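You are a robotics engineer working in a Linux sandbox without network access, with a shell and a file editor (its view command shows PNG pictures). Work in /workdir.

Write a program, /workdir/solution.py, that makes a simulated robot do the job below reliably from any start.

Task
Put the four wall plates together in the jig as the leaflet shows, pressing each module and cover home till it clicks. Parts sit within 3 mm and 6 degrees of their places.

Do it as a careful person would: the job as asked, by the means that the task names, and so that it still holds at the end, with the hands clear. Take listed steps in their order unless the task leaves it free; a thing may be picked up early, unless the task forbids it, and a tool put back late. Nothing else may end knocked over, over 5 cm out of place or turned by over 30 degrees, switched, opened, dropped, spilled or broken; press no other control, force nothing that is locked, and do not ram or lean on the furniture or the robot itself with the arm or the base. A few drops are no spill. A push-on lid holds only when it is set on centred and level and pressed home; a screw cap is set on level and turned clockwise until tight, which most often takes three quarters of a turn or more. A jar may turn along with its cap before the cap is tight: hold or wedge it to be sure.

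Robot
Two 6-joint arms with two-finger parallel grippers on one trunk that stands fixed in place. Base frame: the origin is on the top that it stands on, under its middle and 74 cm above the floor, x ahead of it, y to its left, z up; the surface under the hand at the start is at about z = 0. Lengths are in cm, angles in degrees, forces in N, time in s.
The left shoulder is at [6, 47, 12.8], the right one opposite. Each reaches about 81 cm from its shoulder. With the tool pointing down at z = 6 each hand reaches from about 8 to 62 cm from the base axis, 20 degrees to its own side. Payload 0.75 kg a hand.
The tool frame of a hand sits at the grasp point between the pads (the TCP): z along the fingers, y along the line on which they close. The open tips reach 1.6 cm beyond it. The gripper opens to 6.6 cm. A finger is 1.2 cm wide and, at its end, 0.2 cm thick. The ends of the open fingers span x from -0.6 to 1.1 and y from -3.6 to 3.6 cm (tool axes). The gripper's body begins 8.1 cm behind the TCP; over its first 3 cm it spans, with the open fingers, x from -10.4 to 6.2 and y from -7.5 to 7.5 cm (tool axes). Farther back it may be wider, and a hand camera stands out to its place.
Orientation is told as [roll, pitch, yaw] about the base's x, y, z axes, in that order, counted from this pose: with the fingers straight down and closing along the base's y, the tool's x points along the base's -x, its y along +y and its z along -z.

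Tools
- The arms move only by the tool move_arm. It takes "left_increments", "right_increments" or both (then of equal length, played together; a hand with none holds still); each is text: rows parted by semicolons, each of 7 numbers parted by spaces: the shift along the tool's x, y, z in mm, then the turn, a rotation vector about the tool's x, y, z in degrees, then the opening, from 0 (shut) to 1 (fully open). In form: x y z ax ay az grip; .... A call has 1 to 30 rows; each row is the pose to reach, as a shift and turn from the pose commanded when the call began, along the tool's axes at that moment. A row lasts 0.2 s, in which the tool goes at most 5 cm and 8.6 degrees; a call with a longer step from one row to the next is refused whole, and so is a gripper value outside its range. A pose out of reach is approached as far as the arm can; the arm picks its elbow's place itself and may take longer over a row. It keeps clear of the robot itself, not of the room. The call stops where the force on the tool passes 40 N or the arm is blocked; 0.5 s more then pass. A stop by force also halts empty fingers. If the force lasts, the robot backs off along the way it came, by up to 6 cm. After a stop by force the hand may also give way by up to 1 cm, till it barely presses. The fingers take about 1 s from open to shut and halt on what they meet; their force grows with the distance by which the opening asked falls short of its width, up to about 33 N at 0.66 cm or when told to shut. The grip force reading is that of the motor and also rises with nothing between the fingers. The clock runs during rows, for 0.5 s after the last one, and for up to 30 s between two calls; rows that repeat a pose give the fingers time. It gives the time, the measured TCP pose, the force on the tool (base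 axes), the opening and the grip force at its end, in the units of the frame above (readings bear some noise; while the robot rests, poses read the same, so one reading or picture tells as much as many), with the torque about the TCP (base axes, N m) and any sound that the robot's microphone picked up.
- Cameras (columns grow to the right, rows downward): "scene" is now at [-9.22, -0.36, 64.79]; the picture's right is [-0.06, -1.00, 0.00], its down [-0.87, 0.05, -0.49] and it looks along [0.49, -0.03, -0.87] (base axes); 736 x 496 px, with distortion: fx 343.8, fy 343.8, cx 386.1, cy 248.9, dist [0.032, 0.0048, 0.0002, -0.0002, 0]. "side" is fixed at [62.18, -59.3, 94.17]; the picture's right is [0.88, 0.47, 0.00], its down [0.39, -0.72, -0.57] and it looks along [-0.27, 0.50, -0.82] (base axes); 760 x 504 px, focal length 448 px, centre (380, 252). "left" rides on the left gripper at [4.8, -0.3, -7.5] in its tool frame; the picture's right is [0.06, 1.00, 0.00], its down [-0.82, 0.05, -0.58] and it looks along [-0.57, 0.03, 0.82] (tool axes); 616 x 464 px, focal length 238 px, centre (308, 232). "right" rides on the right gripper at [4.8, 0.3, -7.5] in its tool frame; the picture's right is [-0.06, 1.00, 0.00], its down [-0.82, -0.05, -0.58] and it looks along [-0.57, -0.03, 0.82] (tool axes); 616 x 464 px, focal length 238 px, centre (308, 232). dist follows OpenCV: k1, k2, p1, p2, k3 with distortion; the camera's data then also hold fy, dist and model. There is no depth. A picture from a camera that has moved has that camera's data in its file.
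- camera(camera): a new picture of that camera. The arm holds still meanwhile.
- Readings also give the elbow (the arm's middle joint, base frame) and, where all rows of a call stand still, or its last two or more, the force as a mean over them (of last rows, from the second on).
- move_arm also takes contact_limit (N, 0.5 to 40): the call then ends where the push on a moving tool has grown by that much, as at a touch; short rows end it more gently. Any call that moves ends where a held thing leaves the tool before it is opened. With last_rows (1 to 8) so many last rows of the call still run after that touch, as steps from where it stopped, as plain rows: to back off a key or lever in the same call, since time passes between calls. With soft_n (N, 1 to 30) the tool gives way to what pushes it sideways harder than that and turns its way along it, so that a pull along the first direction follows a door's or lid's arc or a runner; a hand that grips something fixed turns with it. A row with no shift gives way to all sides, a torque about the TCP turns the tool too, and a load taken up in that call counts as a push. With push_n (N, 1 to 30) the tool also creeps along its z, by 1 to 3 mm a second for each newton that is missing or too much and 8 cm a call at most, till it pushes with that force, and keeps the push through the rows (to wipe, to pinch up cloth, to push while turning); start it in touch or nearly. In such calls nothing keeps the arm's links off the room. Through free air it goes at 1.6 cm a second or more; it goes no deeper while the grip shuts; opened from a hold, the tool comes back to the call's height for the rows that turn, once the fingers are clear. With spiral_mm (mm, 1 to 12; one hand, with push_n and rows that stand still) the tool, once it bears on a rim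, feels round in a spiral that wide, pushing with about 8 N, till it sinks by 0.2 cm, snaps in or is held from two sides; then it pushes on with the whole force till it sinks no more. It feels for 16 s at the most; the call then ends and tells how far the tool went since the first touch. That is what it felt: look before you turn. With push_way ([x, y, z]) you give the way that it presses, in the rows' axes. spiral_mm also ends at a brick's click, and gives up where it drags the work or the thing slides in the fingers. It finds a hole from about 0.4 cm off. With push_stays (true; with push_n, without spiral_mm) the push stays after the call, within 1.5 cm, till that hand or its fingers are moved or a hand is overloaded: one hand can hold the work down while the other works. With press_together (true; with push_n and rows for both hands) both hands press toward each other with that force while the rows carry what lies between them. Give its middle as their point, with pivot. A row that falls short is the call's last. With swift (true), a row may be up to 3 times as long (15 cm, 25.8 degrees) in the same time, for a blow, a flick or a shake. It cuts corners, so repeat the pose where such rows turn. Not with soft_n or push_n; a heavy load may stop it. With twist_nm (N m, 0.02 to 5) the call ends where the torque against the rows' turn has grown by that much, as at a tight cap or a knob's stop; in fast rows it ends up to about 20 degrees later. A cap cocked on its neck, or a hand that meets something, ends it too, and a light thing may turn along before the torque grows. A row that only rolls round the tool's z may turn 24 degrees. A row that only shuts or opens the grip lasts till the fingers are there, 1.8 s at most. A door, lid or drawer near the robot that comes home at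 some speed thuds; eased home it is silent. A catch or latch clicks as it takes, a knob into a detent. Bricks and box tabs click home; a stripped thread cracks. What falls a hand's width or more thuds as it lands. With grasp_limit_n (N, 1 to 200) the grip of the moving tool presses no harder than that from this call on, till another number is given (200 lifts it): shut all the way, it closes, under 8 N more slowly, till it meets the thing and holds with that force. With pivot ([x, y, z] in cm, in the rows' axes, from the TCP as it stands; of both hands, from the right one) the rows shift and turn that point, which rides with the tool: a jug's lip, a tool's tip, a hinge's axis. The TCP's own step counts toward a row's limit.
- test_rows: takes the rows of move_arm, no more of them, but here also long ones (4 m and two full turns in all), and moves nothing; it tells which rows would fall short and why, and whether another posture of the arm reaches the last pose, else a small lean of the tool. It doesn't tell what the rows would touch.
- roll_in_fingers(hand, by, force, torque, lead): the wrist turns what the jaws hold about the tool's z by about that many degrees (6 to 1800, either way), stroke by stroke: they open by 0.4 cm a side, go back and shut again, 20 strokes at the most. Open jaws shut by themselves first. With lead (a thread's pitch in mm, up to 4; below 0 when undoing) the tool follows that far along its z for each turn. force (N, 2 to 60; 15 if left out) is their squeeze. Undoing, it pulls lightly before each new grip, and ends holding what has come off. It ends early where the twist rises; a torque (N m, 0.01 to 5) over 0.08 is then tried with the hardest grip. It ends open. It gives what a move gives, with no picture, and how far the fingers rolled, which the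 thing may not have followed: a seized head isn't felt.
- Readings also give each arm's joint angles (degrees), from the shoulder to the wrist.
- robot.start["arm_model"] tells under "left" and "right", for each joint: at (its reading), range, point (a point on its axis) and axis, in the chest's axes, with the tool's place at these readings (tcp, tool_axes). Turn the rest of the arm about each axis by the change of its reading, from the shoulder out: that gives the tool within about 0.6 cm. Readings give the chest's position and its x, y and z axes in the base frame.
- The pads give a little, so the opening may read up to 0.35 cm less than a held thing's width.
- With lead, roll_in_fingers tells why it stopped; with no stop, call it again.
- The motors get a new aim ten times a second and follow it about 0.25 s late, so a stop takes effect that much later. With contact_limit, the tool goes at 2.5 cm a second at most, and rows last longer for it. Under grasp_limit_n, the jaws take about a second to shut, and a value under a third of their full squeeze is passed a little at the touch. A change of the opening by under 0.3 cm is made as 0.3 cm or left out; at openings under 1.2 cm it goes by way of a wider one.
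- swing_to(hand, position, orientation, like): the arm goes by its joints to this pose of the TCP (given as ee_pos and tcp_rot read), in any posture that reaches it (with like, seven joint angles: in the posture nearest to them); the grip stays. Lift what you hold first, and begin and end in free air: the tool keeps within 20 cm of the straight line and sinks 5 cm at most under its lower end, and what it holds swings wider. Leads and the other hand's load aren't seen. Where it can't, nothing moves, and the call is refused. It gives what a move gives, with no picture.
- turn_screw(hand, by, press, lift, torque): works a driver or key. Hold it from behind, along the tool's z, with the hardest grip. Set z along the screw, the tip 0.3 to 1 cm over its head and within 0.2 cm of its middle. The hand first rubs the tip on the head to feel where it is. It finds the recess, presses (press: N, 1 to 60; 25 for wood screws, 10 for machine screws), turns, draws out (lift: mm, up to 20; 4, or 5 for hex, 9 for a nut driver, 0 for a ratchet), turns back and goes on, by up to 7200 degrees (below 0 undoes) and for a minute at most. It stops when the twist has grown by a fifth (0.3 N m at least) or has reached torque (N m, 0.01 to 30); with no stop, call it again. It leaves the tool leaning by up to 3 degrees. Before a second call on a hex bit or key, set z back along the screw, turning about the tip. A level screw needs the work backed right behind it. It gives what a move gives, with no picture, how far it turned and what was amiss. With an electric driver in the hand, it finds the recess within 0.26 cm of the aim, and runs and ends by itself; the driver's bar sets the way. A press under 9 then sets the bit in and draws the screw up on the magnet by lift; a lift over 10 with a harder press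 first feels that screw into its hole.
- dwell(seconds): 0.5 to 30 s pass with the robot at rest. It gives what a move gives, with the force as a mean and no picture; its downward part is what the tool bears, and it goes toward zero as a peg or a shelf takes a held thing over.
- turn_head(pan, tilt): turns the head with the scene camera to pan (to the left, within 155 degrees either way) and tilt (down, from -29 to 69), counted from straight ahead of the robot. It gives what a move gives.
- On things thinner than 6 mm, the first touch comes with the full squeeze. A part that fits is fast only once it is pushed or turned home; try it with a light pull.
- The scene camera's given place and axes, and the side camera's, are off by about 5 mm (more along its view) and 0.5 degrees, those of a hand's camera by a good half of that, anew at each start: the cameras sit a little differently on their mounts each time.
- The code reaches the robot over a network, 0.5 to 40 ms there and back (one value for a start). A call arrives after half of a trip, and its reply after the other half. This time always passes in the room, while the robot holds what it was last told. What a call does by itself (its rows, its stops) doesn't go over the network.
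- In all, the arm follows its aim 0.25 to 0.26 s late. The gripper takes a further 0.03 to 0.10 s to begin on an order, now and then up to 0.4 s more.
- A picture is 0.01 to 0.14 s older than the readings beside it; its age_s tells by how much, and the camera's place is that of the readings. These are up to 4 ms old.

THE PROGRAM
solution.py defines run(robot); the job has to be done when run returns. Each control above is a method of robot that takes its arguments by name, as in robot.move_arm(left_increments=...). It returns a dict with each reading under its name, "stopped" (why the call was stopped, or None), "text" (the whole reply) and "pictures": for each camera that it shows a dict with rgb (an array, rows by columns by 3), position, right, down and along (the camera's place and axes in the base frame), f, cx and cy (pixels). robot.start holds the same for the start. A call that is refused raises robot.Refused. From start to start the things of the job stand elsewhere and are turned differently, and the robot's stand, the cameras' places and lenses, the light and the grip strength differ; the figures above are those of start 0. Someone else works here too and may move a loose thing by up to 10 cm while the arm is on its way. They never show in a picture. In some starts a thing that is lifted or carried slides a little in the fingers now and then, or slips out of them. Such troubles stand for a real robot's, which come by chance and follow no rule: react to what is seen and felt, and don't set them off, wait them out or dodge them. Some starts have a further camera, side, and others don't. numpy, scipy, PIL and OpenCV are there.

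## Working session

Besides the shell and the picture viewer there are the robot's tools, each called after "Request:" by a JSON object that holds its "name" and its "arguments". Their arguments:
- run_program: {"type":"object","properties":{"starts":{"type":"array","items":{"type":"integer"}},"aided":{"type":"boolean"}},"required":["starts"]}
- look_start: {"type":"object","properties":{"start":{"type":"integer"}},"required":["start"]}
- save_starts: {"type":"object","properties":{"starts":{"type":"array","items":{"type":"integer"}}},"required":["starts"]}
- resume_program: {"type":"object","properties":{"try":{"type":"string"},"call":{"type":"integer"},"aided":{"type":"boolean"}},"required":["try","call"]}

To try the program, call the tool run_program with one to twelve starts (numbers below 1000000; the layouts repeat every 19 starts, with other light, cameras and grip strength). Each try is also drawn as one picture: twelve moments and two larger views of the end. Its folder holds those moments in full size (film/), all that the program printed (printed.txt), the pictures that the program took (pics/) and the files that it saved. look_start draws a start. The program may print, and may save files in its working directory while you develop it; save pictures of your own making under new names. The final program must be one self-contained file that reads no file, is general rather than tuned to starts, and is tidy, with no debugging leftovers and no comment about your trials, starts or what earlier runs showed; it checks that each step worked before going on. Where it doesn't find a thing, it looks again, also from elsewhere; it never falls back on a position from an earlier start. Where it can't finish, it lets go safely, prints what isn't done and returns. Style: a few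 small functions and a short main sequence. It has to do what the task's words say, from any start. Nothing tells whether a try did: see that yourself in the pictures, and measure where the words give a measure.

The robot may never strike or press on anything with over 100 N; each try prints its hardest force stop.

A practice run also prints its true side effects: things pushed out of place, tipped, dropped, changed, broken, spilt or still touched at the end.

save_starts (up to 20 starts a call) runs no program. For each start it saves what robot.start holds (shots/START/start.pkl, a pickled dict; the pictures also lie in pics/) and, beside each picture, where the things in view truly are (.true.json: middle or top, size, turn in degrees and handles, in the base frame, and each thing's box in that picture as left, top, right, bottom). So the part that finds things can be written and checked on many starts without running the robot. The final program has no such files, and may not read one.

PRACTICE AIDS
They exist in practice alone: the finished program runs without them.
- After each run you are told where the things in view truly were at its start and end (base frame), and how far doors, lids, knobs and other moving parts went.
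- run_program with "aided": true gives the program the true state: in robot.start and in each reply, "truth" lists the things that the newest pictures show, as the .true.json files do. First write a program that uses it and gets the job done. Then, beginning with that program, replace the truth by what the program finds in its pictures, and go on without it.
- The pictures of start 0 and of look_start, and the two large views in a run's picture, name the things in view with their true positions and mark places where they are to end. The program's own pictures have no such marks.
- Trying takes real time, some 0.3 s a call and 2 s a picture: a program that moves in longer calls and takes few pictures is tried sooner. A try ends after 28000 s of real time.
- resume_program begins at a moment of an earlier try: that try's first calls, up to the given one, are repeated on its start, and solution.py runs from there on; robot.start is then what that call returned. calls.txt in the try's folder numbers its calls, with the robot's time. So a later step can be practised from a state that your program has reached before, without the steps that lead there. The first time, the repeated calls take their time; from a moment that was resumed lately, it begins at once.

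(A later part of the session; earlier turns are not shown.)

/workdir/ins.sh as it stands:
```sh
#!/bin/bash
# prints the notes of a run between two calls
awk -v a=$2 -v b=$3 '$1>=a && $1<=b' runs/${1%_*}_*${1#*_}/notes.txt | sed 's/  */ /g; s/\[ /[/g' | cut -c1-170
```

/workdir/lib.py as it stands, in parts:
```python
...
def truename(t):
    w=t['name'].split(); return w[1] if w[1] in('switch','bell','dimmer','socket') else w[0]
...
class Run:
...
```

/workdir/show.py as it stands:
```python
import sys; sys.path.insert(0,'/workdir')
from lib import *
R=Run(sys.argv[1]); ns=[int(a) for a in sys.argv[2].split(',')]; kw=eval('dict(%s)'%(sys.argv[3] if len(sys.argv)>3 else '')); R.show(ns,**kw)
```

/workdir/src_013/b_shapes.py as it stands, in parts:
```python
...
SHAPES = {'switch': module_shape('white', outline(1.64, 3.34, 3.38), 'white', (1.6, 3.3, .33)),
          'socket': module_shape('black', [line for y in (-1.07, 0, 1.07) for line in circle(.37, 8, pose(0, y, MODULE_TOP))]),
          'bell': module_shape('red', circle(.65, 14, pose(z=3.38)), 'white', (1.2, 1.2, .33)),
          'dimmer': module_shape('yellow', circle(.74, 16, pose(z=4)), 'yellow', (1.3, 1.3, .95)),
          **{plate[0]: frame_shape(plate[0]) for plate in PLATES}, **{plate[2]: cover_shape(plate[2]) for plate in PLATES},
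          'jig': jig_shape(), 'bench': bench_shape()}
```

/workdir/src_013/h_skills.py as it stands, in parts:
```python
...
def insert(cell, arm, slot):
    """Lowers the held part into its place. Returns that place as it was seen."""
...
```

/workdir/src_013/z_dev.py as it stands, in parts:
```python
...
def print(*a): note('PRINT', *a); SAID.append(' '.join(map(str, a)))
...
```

```bash
cd /workdir && ./ins.sh 013_3819 790 858 | cut -c1-135 | grep -v "done\|SETBACK\|width"; python3 - <<'E'
import sys; sys.path.insert(0,'/workdir')
from lib import *
R=Run('013_3819'); last=None
for n in R.files:
    q=[(t['centre'],t['tilt'],t['yaw']) for t in R.log[n-1][2]['truth'] if truename(t) in('white',)]
    if q and q!=last: print(n,q); last=q
print([(truename(t),t['centre'],t['tilt'],t['yaw']) for t in R.log[max(k for k in R.files if k<797)-1][2]['truth'] if SHAPES[truename(t)].kind=='cover'])
E
python3 show.py 013_3819 797,807,816,824,835,845 "cols=3,crop=(58,0,558,400),scale=1.1"
```

```text
791 plan white [45.62 -48.32 1.35] right cost 0.0 w 6 open 6.6 tilt 31 [43. 5.68 0. -0. -0. -90. ] ()
792 travel right to [45.63 -48.26 4.99] miss [0.13 -0.11 -0.08]
794 plan white [45.71 -48.29 1.39] right cost -2.0 w 6 open 6.6 tilt 30 [43. 5.68 0. -0. -0. -90. ] ()
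795 slide right to [45.72 -48.22 3.54] miss [0.14 -0.16 -0.01] F [3.3, 0.0, 2.6]
796 slide right to [45.72 -48.22 3.54] miss [0.01 -0.12 -0.01] F [-11.5, 1.6, -1.0]
797 slide right to [45.72 -48.22 1.05] miss [0.1 0.23 -0.13] F [7.8, -1.4, 7.7]
798 slide right to [45.72 -48.22 1.05] miss [0.1 0.22 -0.13] F [4.0, -3.1, 6.8]
799 slide right to [45.72 -48.22 1.05] miss [0.1 0.22 -0.13] F [4.6, -2.3, 7.4]
800 PRINT Trying again: the fingers missed the white.
802 slide right to [45.6 -48.06 4.97] miss [-0. -0.08 -0.04] F [-0.6, -0.4, -5.7]
803 travel right to [25.65 -48. 30.4 ] miss [0.01 0.09 -0.17]
804 survey 3 loose 16 seated t 1382.6
805 plan white [30.17 10.93 3.5 ] left cost 0.5 w 6 open 6.6 tilt 0 final ()
806 travel left to [30.17 10.93 6.6 ] miss [-0.2 -0.14 -0.08]
807 hunt 1 [30.62 11.49 3.32 0.51 0.01 -0.49] grade 0.39
807 hunt 17 [28.17 10.4 7.12 81.28 -5.64 5.97] grade 0.73
807 PRINT Trying again: the white is not where it was.
809 slide left to [30.41 10.82 10.67] miss [-0.02 0.02 -0.05] F [0.4, -1.2, -4.6]
810 travel left to [25.65 48. 30.4 ] miss [0.19 0.1 -0.06]
811 survey 4 loose 16 seated t 1426.0
812 plan white [48.75 -47.97 1.2 ] right cost 4.6 w 2 open 3.2 tilt 30 [45.5 8.18 0. 0. 0. -45. ] ()
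815 swing right to [53.25 -47.96 4.49] miss [-0.39 -0.13 -2. ]
815 travel right to [53.25 -47.96 4.49] miss [-0.39 -0.13 -2. ]
816 hunt 1 [50.04 -48.12 3.06 2.2 -128.9 -124.6 ] grade 0.90
816 hunt 17 [49.91 -47.9 3.92 93.56 8.76 0.85] grade 0.88
816 PRINT Trying again: the white is not where it was.
818 slide right to [53.74 -47.8 10.54] miss [0.02 0.01 0.13] F [-0.2, -0.4, -4.6]
820 travel right to [25.65 -48. 30.4 ] miss [0.16 -0.01 0.02]
821 survey 3 loose 16 seated t 1475.2
822 plan white [48.22 -47. 3.37] right cost 4.8 w 2 open 3.2 tilt 40 [45.5 10.68 0. 0. 0. 135. ] ()
823 travel right to [43.7 -46.94 9.27] miss [-0.01 0.09 -0.04]
824 hunt 1 [48.09 -46.81 2.92 89.12 -0.06 2.82] grade 1.40
824 hunt 17 [48.09 -46.81 2.92 89.12 -0.06 2.82] grade 1.40
825 plan white [48.11 -47.41 2.93] right cost 3.9 w 2 open 3.2 tilt 40 [45.5 13.18 0. 0. 0. 135. ] ()
826 slide right to [43.62 -47.55 6.89] miss [0.09 0.03 0.08] F [1.2, -1.0, 3.7]
827 STOPPED move_arm stopped in row 8 (right hand): the force on the tool passed its limit at 44 N (the readings are from after the sto
827 slide right to [43.62 -47.55 2.44] miss [-0.63 -0.19 -4.06] F [-2.7, -0.2, 2.2]
827 PRINT Trying again: the fingers did not get round the white.
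829 slide right to [44.24 -47.39 10.49] miss [-0.17 0.17 -0.66] F [-0.2, 0.2, -4.5]
831 swing right to [25.65 -48. 30.4 ] miss [0.03 0.01 -0.04]
831 travel right to [25.65 -48. 30.4 ] miss [0.03 0.01 -0.04]
832 survey 4 loose 16 seated t 1534.2
833 plan white [48.11 -47.41 2.93] right cost 4.9 w 2 open 3.2 tilt 40 [15.5 18.18 0. -0. -0. -135. ] ()
834 travel right to [52.61 -47.27 8.59] miss [0.07 0.12 0.02]
835 hunt 1 [49.35 -46.76 3.23 90.01 0.4 0.15] grade 1.44
835 hunt 17 [49.3 -46.3 3.2 98.46 1.8 -1.04] grade 1.68
836 plan white [49.31 -46.89 3.12] right cost 3.2 w 2 open 3.2 tilt 10 [45.5 10.68 0. 0. 0. 165. ] ()
837 travel right to [44.8 -46.94 8.81] miss [-0.01 0.03 0.05]
838 hunt 1 [49.22 -46.76 2.98 89.87 -0.1 0.52] grade 1.68
838 hunt 17 [49.22 -46.76 2.98 89.87 -0.1 0.52] grade 1.68
839 plan white [49.23 -47.36 2.98] right cost 1.9 w 2 open 3.2 tilt 40 [15.5 18.18 0. -0. -0. -135. ] ()
840 travel right to [53.73 -47.34 8.49] miss [0.16 -0.15 0.04]
841 hunt 1 [49.32 -46.75 3.21 90.04 -0.04 0.21] grade 1.40
841 hunt 17 [49.29 -46.06 3.22 103.18 2.09 -1.41] grade 1.58
842 plan white [49.29 -46.64 3.08] right cost -5.4 w 2 open 3.2 tilt 30 [45.5 8.18 0. 0. 0. 165. ] ()
844 travel right to [44.78 -46.7 8.81] miss [0.11 0.06 -0.01]
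845 slide right to [44.78 -46.7 7.11] miss [0.13 -0.02 0.07] F [1.7, -0.8, 3.7]
846 slide right to [44.78 -46.7 2.9 ] miss [0.03 -0.44 -0.04] F [1.3, -0.1, 3.1]
847 slide right to [44.78 -46.7 2.9 ] miss [-0.06 -0.1 -0.09] F [7.7, -2.2, -3.2]
848 PRINT Trying again: the fingers missed the white.
850 slide right to [44.78 -46.72 7.01] miss [0.07 0.04 -0.17] F [-1.3, -0.2, -5.4]
852 travel right to [25.65 -48. 30.4 ] miss [-0.02 0.09 0.06]
853 survey 4 loose 16 seated t 1656.3
854 plan white [49.7 -50.3 1. ] right cost 1.1 w 6 open 6.6 tilt 20 [43. 5.68 0. 0. 0. 90. ] ()
855 travel right to [48.2 -50.3 4.53] miss [-0.21 0.17 -0.24]
856 hunt 1 [50.18 -51.21 1.37 0.25 -179.98 -1.01] grade 1.61
856 hunt 17 [50.18 -51.21 1.37 0.25 -179.98 -1.01] grade 1.61
856 PRINT Trying again: no hand can take the white.
858 slide right to [48.68 -50.37 8.83] miss [-0.13 0.14 -0.1 ] F [0.4, -0.8, -6.3]
4 [([45.9, -48.2, 1.3], 12, -91.0)]
804 [([46.0, -47.2, 3.0], 90, 90.0)]
816 [([48.2, -47.4, 3.0], 92, 95.0)]
821 [([48.3, -47.3, 3.0], 90, 92.0)]
832 [([49.5, -47.1, 3.0], 90, 90.0)]
853 [([50.5, -51.0, 0.6], 180, 91.0)]
[('white', [45.9, -48.2, 1.3], 12, -91.0), ('green', [33.5, -32.9, 1.5], 10, 148.0), ('blue', [46.5, -40.7, 1.8], 0, -90.0)]
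```

View /workdir/tmp/a.png

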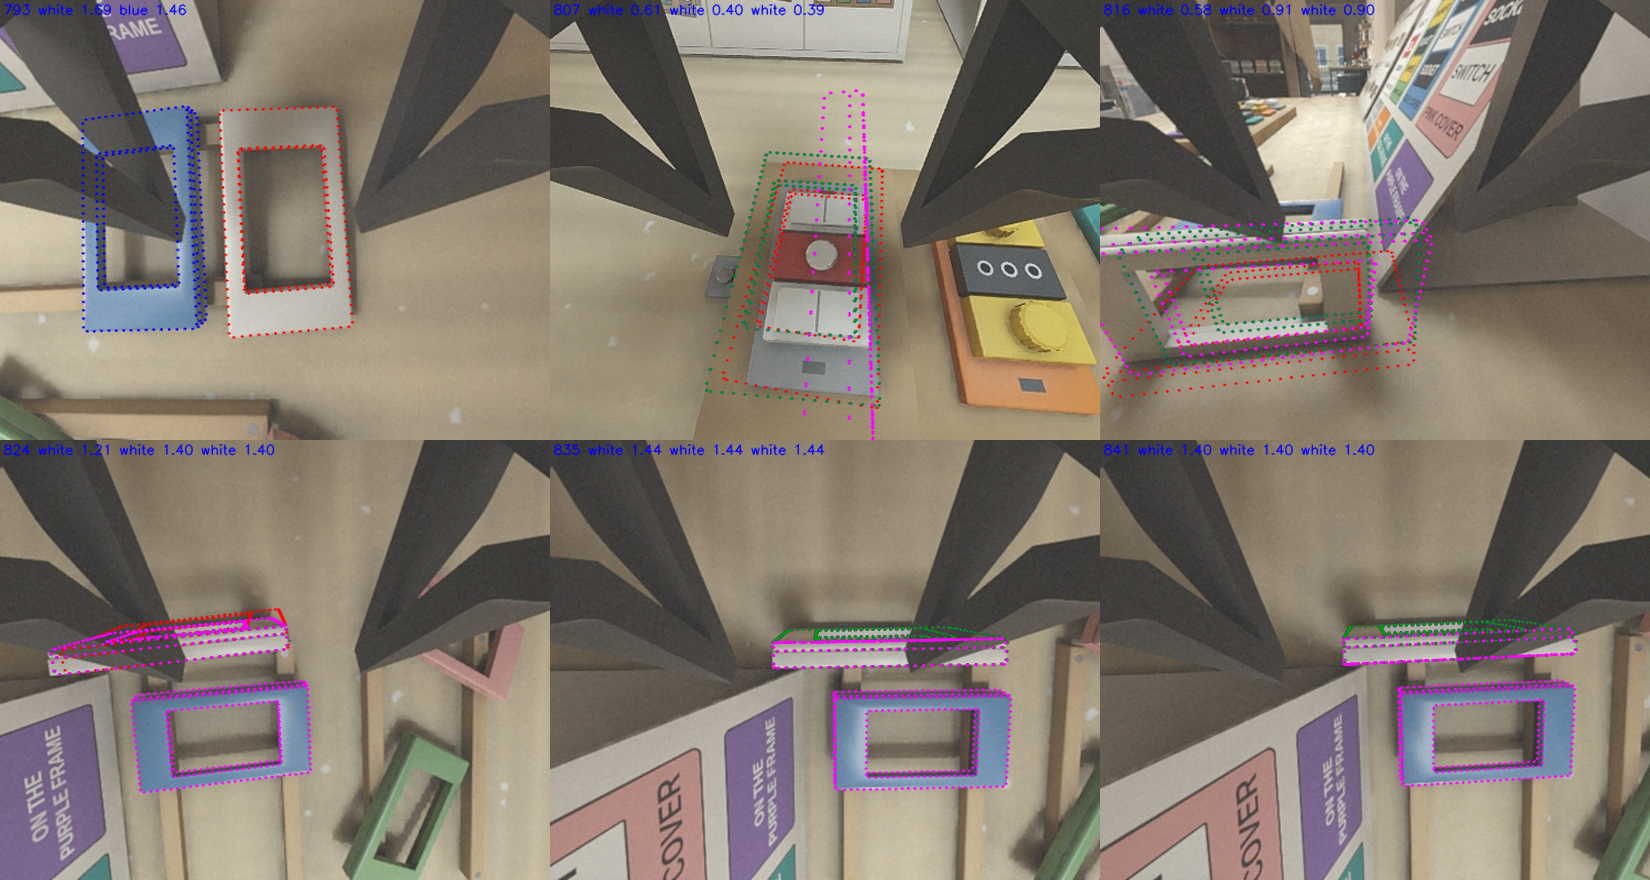

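```bash
cd /workdir && wc -l src/*.py && cat mk.sh && cat src/a_geo.py src/b_shapes.py
```

```text
  156 src/a_geo.py
  148 src/b_shapes.py
  214 src/c_view.py
  176 src/d_hand.py
  170 src/e_find.py
  221 src/f_plan.py
  165 src/g_cell.py
  311 src/h_skills.py
  125 src/z_dev.py
 1686 total
#!/bin/bash
# mk.sh [extra python lines]  : dev build ;  mk.sh final : final build
cd /workdir
if [ "$1" = final ]; then cat src/[a-y]_*.py > solution.py; else cat src/[a-z]_*.py > solution.py; for l in "$@"; do echo "$l" >> solution.py; done; fi
python3 -m py_compile solution.py && wc -l solution.py
"""Puts four wall plates together in the jig. Lengths are in cm, angles in degrees, poses are 4 x 4 matrices."""
from collections import Counter
from functools import cached_property
from itertools import chain, product

import cv2
import numpy as np
from scipy.optimize import least_squares
from scipy.spatial import ConvexHull
from scipy.spatial.transform import Rotation

# What the leaflet shows, from left to right: frame, modules from far to near, cover.
PLATES = [('grey', ('switch', 'bell', 'switch'), 'white'),
          ('orange', ('dimmer', 'socket', 'dimmer'), 'green'),
          ('teal', ('socket', 'switch', 'socket'), 'blue'),
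          ('purple', ('switch', 'socket', 'switch'), 'pink')]


# ---------------------------------------------------------------- poses

def pose(x=0., y=0., z=0., rx=0., ry=0., rz=0.):
    """A shift and a rotation vector as a matrix."""
    T = np.eye(4)
    T[:3, :3] = cv2.Rodrigues(np.radians([rx, ry, rz]).astype(float))[0]
    T[:3, 3] = x, y, z
    return T


def unpose(T):
    return np.r_[T[:3, 3], Rotation.from_matrix(T[:3, :3]).as_rotvec(degrees=True)]


def frame(position, axes):
    T = np.eye(4)
    T[:3, :3], T[:3, 3] = axes, position
    return T


def inv(T):
    return frame(-T[:3, :3].T @ T[:3, 3], T[:3, :3].T)


def apply(T, points):
    return points @ T[:3, :3].T + T[:3, 3]


def norm(v):
    return np.linalg.norm(v, axis=-1)


def gap(A, B):
    """Shift and turn that lead from pose A to pose B, in base axes."""
    return np.r_[B[:3, 3] - A[:3, 3], unpose(B @ inv(A))[3:]]


def heading(v):
    return np.degrees(np.arctan2(v[1], v[0]))


def wrap(angle, period=360):
    return (angle + period / 2) % period - period / 2


def grid(reach, step, axes=((1, 0, 0), (0, 1, 0))):
    """Shifts that fill a disc."""
    ticks = np.arange(-int(reach / step), int(reach / step) + 1) * step
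    spots = np.array(list(product(ticks, ticks)))
    return spots[norm(spots) <= reach + 1e-6] @ np.array(axes, float)


def raised(T, height):
    return pose(z=height) @ T


DOWN = pose(ry=180)
HALF_TURN = pose(rz=180)


# ---------------------------------------------------------------- arm geometry

SIDE = {'left': 1, 'right': -1}
LOW = np.array([-100, -95, 5, -105, 12, -164])
HIGH = np.array([100, 66, 172, 105, 119, 164])
WAIST_LIMIT = 75.5      # toward the trunk
UPPER_ARM, FOREARM, HAND = np.array([5.955, 0, 30]), 30, 19.97


def shoulder(hand):
    return np.array([6, 47 * SIDE[hand], 12.8])


def spin(axis, angle):
    c, s = np.cos(np.radians(angle)), np.sin(np.radians(angle))
    return np.array([[c, 0, s], [0, 1, 0], [-s, 0, c]] if axis == 'y' else [[c, -s, 0], [s, c, 0], [0, 0, 1]])


def linkage(hand, q):
    """The tool's pose, and a point and the axis of each joint."""
    waist = spin('z', q[0])
    elbow = shoulder(hand) + waist @ spin('y', q[1]) @ UPPER_ARM
    fore = waist @ spin('y', q[1] + q[2])
    wrist = elbow + FOREARM * fore[:, 2]
    rolled = fore @ spin('z', q[3])
    tool = rolled @ spin('y', q[4]) @ spin('z', q[5])
    return (frame(wrist + HAND * tool[:, 2], tool), np.array([shoulder(hand)] * 2 + [elbow] + [wrist] * 3),
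            np.array([waist[:, 2], waist[:, 1], waist[:, 1], fore[:, 2], rolled[:, 1], tool[:, 2]]))


def forward(hand, q):
    return linkage(hand, q)[0]


def wrist_of(hand, T):
    """The wrist's place from the shoulder, for one tool pose or many."""
    return T[..., :3, 3] - HAND * T[..., :3, 2] - shoulder(hand)


def inverse(hand, T):
    """Joint angles for one tool pose or many, with the elbow up; beyond its reach the arm is stretched."""
    wrist = wrist_of(hand, T)
    upper, lean = norm(UPPER_ARM), np.arctan2(UPPER_ARM[0], UPPER_ARM[2])
    cosine = np.clip((norm(wrist) ** 2 - upper ** 2 - FOREARM ** 2) / (2 * upper * FOREARM), -1, 1)
    bend, waist = np.arccos(cosine), np.arctan2(wrist[..., 1], wrist[..., 0])
    rise = np.arctan2(norm(wrist[..., :2]), wrist[..., 2]) - np.arctan2(FOREARM * np.sin(bend), upper + FOREARM * cosine)
    cw, sw, cp, sp = np.cos(waist), np.sin(waist), np.cos(rise + bend), np.sin(rise + bend)
    fore = np.stack([cw * cp, sw * cp, -sp, -sw, cw, 0 * cw, cw * sp, sw * sp, cp], -1).reshape(*cw.shape, 3, 3)
    M = fore @ T[..., :3, :3]
    return np.degrees(np.stack([waist, rise - lean, bend + lean, np.arctan2(M[..., 1, 2], M[..., 0, 2]),
                                np.arccos(np.clip(M[..., 2, 2], -1, 1)), np.arctan2(M[..., 2, 1], -M[..., 2, 0])], -1))


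def strain(arm, T, spare=0):
    """How awkward tool poses are for an arm: 0 when easy, infinite when it can't take them or rise from them."""
    q, wrist = inverse(arm.hand, T) - arm.offsets, wrist_of(arm.hand, T)
    stretch, inward = norm(wrist + [0, 0, 1] * np.maximum(0, 7.5 - T[..., 2:3, 3])), -SIDE[arm.hand] * q[..., 0]
    pitch, roll, bend = np.radians([q[..., 1] + q[..., 2], q[..., 3], q[..., 4]])
    outward, aside = np.sin(pitch) * np.cos(bend) + np.cos(pitch) * np.sin(bend) * np.cos(roll), np.sin(bend) * np.sin(roll)
    from_foot = [np.hypot(norm(wrist[..., :2]) + k * outward, k * aside) - 2 * spare for k in (0, HAND / 2, HAND)]
    possible = ((q > LOW + 3 * spare) & (q < HIGH - 3 * spare)).all(-1) & (stretch < 59.9 - .6 * spare) & \
        (inward < WAIST_LIMIT - 1.5 * spare) & (from_foot[0] > 15) & (from_foot[1] > 18.6) & (from_foot[2] > 12.5 + 3 * spare)
    cost = .4 * np.maximum(0, stretch - 57) + np.maximum(0, 20.5 - from_foot[1]) + .3 * np.maximum(0, inward - 73) + \
        .04 * np.maximum(0, 25 - q[..., 4]) + abs(q[..., 3]) / 200
    return np.where(possible, cost, np.inf)


def weight_torques(hand, q, push=0):
    """What the links' weights load each joint with, in N m, while the fingertips push down with so many N."""
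    T, points, axes = linkage(hand, q)
    links = [(.8, (points[0] + points[2]) / 2, 2), (.75, (points[2] + points[3]) / 2, 3),
             (.15, points[3] + 5 * T[:3, 2], 5), (.6, T[:3, 3] - T[:3, :3] @ [1, 0, 10], 6),
             (-push / 9.81, T[:3, 3] + 1.6 * T[:3, 2], 6)]
    torques = np.zeros(6)
    for mass, middle, joints in links:
        lever = middle - points[:joints]
        torques[:joints] += .0981 * mass * (axes[:joints, 1] * lever[:, 0] - axes[:joints, 0] * lever[:, 1])
    return torques


# ---------------------------------------------------------------- shapes of the things

JIG_TOP, POCKET_PITCH, SLOT_PITCH = 2.4, 8.5, 2.3
FLANGE = 1.2          # height of a frame's flange above its bottom
MODULE_BODY, MODULE_TOP = 2.1, 3.05


def box(length, width, z0, z1, x=0., y=0.):
    return [[x - length / 2, y - width / 2, z0], [x + length / 2, y + width / 2, z1]]


def ring(length, width, inner_length, inner_width, z0, z1, y=0.):
    return [b for s in (-1, 1) for b in (
        box((length - inner_length) / 2, inner_width, z0, z1, s * (length + inner_length) / 4, y),
        box(length, (width - inner_width) / 2, z0, z1, 0, y + s * (width + inner_width) / 4))]


def outline(length, width, z, x=0., y=0.):
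    corners = [[x + a * length / 2, y + b * width / 2, z] for a, b in ((-1, -1), (1, -1), (1, 1), (-1, 1))]
    return [[corners[i - 1], corners[i]] for i in range(4)]


def posts(length, width, z0, z1, y=0.):
    return [[a, b] for (a, _), (b, _) in zip(outline(length, width, z0, 0, y), outline(length, width, z1, 0, y))]


def circle(radius, count, T):
    corners = [apply(T @ pose(rz=360 * (i + .5) / count), np.array([radius / np.cos(np.pi / count), 0, 0])) for i in range(count)]
    return [[corners[i - 1], corners[i]] for i in range(count)]


def wire(length, width, z0, z1):
    return outline(length, width, z0) + outline(length, width, z1) + posts(length, width, z0, z1)


def crosses(points, eye, boxes):
    """Whether a box lies between each point and the eye."""
    ray = (eye - points)[:, None] + 1e-9
    a, b = (boxes[:, 0] + .02 - points[:, None]) / ray, (boxes[:, 1] - .02 - points[:, None]) / ray
    enter, leave = np.minimum(a, b).max(2), np.maximum(a, b).min(2)
    return ((enter < leave) & (leave > 0) & (enter < 1)).any(1)


def depth_in(points, boxes):
    """How deep each point lies in a set of boxes; below zero, how far outside."""
    beyond = np.maximum(boxes[:, 0] - points[..., None, :], points[..., None, :] - boxes[:, 1])
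    return -(norm(np.maximum(beyond, 0)) + np.minimum(beyond.max(-1), 0)).min(-1)


def face_samples(block, spacing):
    """Rows of point, normal and area that cover a box."""
    size, rows = block[1] - block[0], []
    counts = np.maximum(1, np.round(size / spacing)).astype(int)
    for axis, end in product(range(3), range(2)):
        ticks = [[end] if i == axis else (np.arange(n) + .5) / n for i, n in enumerate(counts)]
        points = block[0] + size * np.stack(np.meshgrid(*ticks), -1).reshape(-1, 3)
        facing = [*np.eye(3)[axis] * (2 * end - 1), np.delete(size / counts, axis).prod()]
        rows.append(np.c_[points, np.tile(facing, (len(points), 1))])
    return np.concatenate(rows)


class Shape:
    """Painted boxes, with points on their edges and faces to look for in pictures."""

    def __init__(self, kind, painted, lines, spacing, marks=()):
        self.kind, self.painted, self.lines, self.marks = kind, painted, lines, list(marks)
        self.boxes = np.array([b for _, blocks in painted for b in blocks], float)
        self.bounds = np.array([self.boxes[:, 0].min(0), self.boxes[:, 1].max(0)])
        self.middle = self.bounds.mean(0)
        self.corners = np.array([c for b in self.boxes for c in product(*b.T)])
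        runs = [(a, b, max(1, round(norm(b - a) / spacing))) for a, b in np.array([*lines, *marks], float)]
        self.coarse = sum(n for _, _, n in runs[:len(lines)])
        self.edge = np.array([a + (b - a) * (i + .5) / n for a, b, n in runs for i in range(n)])
        self.along = np.array([(b - a) / norm(b - a) for a, b, n in runs for _ in range(n)])
        rows = np.array([[*row, PAINTS.index(paint)] for paint, blocks in painted if paint
                         for b in np.array(blocks, float) for row in face_samples(b, 2 * spacing)]).reshape(-1, 8)
        rows = rows[depth_in(rows[:, :3] + .01 * rows[:, 3:6], self.boxes) < 0]
        self.skin, self.normal, self.area, self.paint = rows[:, :3], rows[:, 3:6], rows[:, 6], rows[:, 7].astype(int)
        self.cloud = np.concatenate([face_samples(b, .13)[:, :3] for b in self.boxes])


def frame_shape(paint):
    bars = [s * SLOT_PITCH / 2 for s in (-1, 1)]
    blocks = ring(9.8, 5.2, 6.62, 3.9, FLANGE, 2) + ring(7.2, 4.5, 6.62, 3.9, 0, FLANGE)
    lines = wire(9.8, 5.2, FLANGE, 2) + outline(6.62, 3.9, 2) + outline(6.62, 3.9, 0) + outline(7.2, 4.5, 0)
    lines += [line for x in bars for line in outline(.28, 3.9, 1.9, x)[::2]]
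    return Shape('frame', [(paint, blocks + [box(.28, 3.9, 0, 1.9, x) for x in bars])], lines, .4)


def module_shape(paint, marks, control=None, size=(.1, .1, .01)):
    painted = [('body', [box(1.82, 3.73, 0, MODULE_BODY)]), (paint, [box(2.18, 4.18, MODULE_BODY, MODULE_TOP)]),
               (control, [box(*size[:2], MODULE_TOP, MODULE_TOP + size[2])])]
    lines = wire(2.18, 4.18, MODULE_BODY, MODULE_TOP) + outline(1.82, 3.73, 0) + posts(1.82, 3.73, 0, MODULE_BODY)
    contacts = [line for x, y in product((-.92, .92), repeat=2) for line in circle(.18, 4, pose(x, y, .9, ry=90))]
    return Shape('module', painted, lines, .25, contacts + marks)


def cover_shape(paint):
    blocks = ring(10.93, 5.95, 7.02, 4.35, .75, 1.2) + ring(10.93, 5.95, 10.1, 5.45, 0, .75)
    groove = outline(10.93, 5.95, .8) + outline(7.02, 4.35, .75)
    return Shape('cover', [(paint, blocks)], wire(10.93, 5.95, 0, 1.2) + outline(7.02, 4.35, 1.2), .4, groove)


def slot_of(row):
    """A module's place in its frame; rows count from the far side."""
    return np.array([(1 - row) * SLOT_PITCH, 0, 2 - MODULE_BODY])


def plate_shape(pocket, rows):
    """A frame with the modules of so many rows in it."""
    name, modules, _ = PLATES[pocket]
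    parts = [(SHAPES[name], 0)] + [(SHAPES[modules[row]], slot_of(row)) for row in range(rows)]
    painted = [(paint, np.add(blocks, shift)) for shape, shift in parts for paint, blocks in shape.painted]
    return Shape('plate', painted, [np.add(line, shift) for shape, shift in parts for line in shape.lines + shape.marks], .25)


def jig_shape():
    pockets = [(1.5 - i) * POCKET_PITCH for i in range(4)]
    blocks = [b for y in pockets for b in ring(14, POCKET_PITCH, 7.32, 4.63, 0, JIG_TOP, y)]
    lines = outline(14, 4 * POCKET_PITCH, JIG_TOP) + posts(14, 4 * POCKET_PITCH, 0, JIG_TOP)
    return Shape('jig', [(None, blocks)], lines + [e for y in pockets for e in outline(7.32, 4.63, JIG_TOP, 0, y)], .5)


def bench_shape():
    """The jig with its two tabs and the four rails beside it."""
    jig, rails = jig_shape(), [box(1.1, 20.7, 0, 1.2, x, -34.1) for x in (-2.7, 5.7, 12.3, 20.7)]
    tabs = [box(2.4, 2, 0, .6, 0, s * 18) for s in (-1, 1)]
    lines = [np.array(e) + [x, -34.1, 0] for x in (-2.7, 5.7, 12.3, 20.7) for e in wire(1.1, 20.7, 0, 1.2)]
    return Shape('bench', [(None, [*jig.boxes, *rails, *tabs])], jig.lines + lines, .5)


# Brightness and two hue measures of each paint against the table's wood: on a lit top, and on a side.
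COLOURS = {'grey': ((-.1, -.085, -.155), (-.7, -.06, -.12)), 'orange': ((-.23, .33, .29), (-.75, .34, .15)),
           'teal': ((-.3, -.54, -.135), (-.85, -.33, -.1)), 'purple': ((-.24, .09, -.49), (-.75, .05, -.37)),
           'white': ((.25, -.07, -.125), (-.07, -.03, -.07)), 'green': ((-.14, -.29, .135), (-.5, -.2, .12)),
           'blue': ((-.11, -.355, -.38), (-.4, -.25, -.32)), 'pink': ((-.08, .2, -.12), (-.4, .2, -.07)),
           'red': ((-.38, .59, -.065), (-.6, .42, -.03)), 'yellow': ((-.08, .055, .48), (-.48, .11, .39)),
           'black': ((-.68, -.055, -.145), (-.75, -.01, -.06)), 'body': ((-.34, -.07, -.155), (-.7, -.015, -.06))}
WOODS = [((0, .005, .01), (.15, .025, .04)), ((-.05, .045, .14), (.15, .03, .05)), ((-.55, .04, .07), (.3, .045, .09))]
PAINTS = list(COLOURS)
SHAPES = {'switch': module_shape('white', outline(1.64, 3.34, 3.38), 'white', (1.6, 3.3, .33)),
          'socket': module_shape('black', [line for y in (-1.07, 0, 1.07) for line in circle(.37, 8, pose(0, y, MODULE_TOP))]),
          'bell': module_shape('red', circle(.65, 14, pose(z=3.38)), 'white', (1.2, 1.2, .33)),
          'dimmer': module_shape('yellow', circle(.74, 16, pose(z=4)), 'yellow', (1.3, 1.3, .95)),
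          **{plate[0]: frame_shape(plate[0]) for plate in PLATES}, **{plate[2]: cover_shape(plate[2]) for plate in PLATES},
          'jig': jig_shape(), 'bench': bench_shape()}
```

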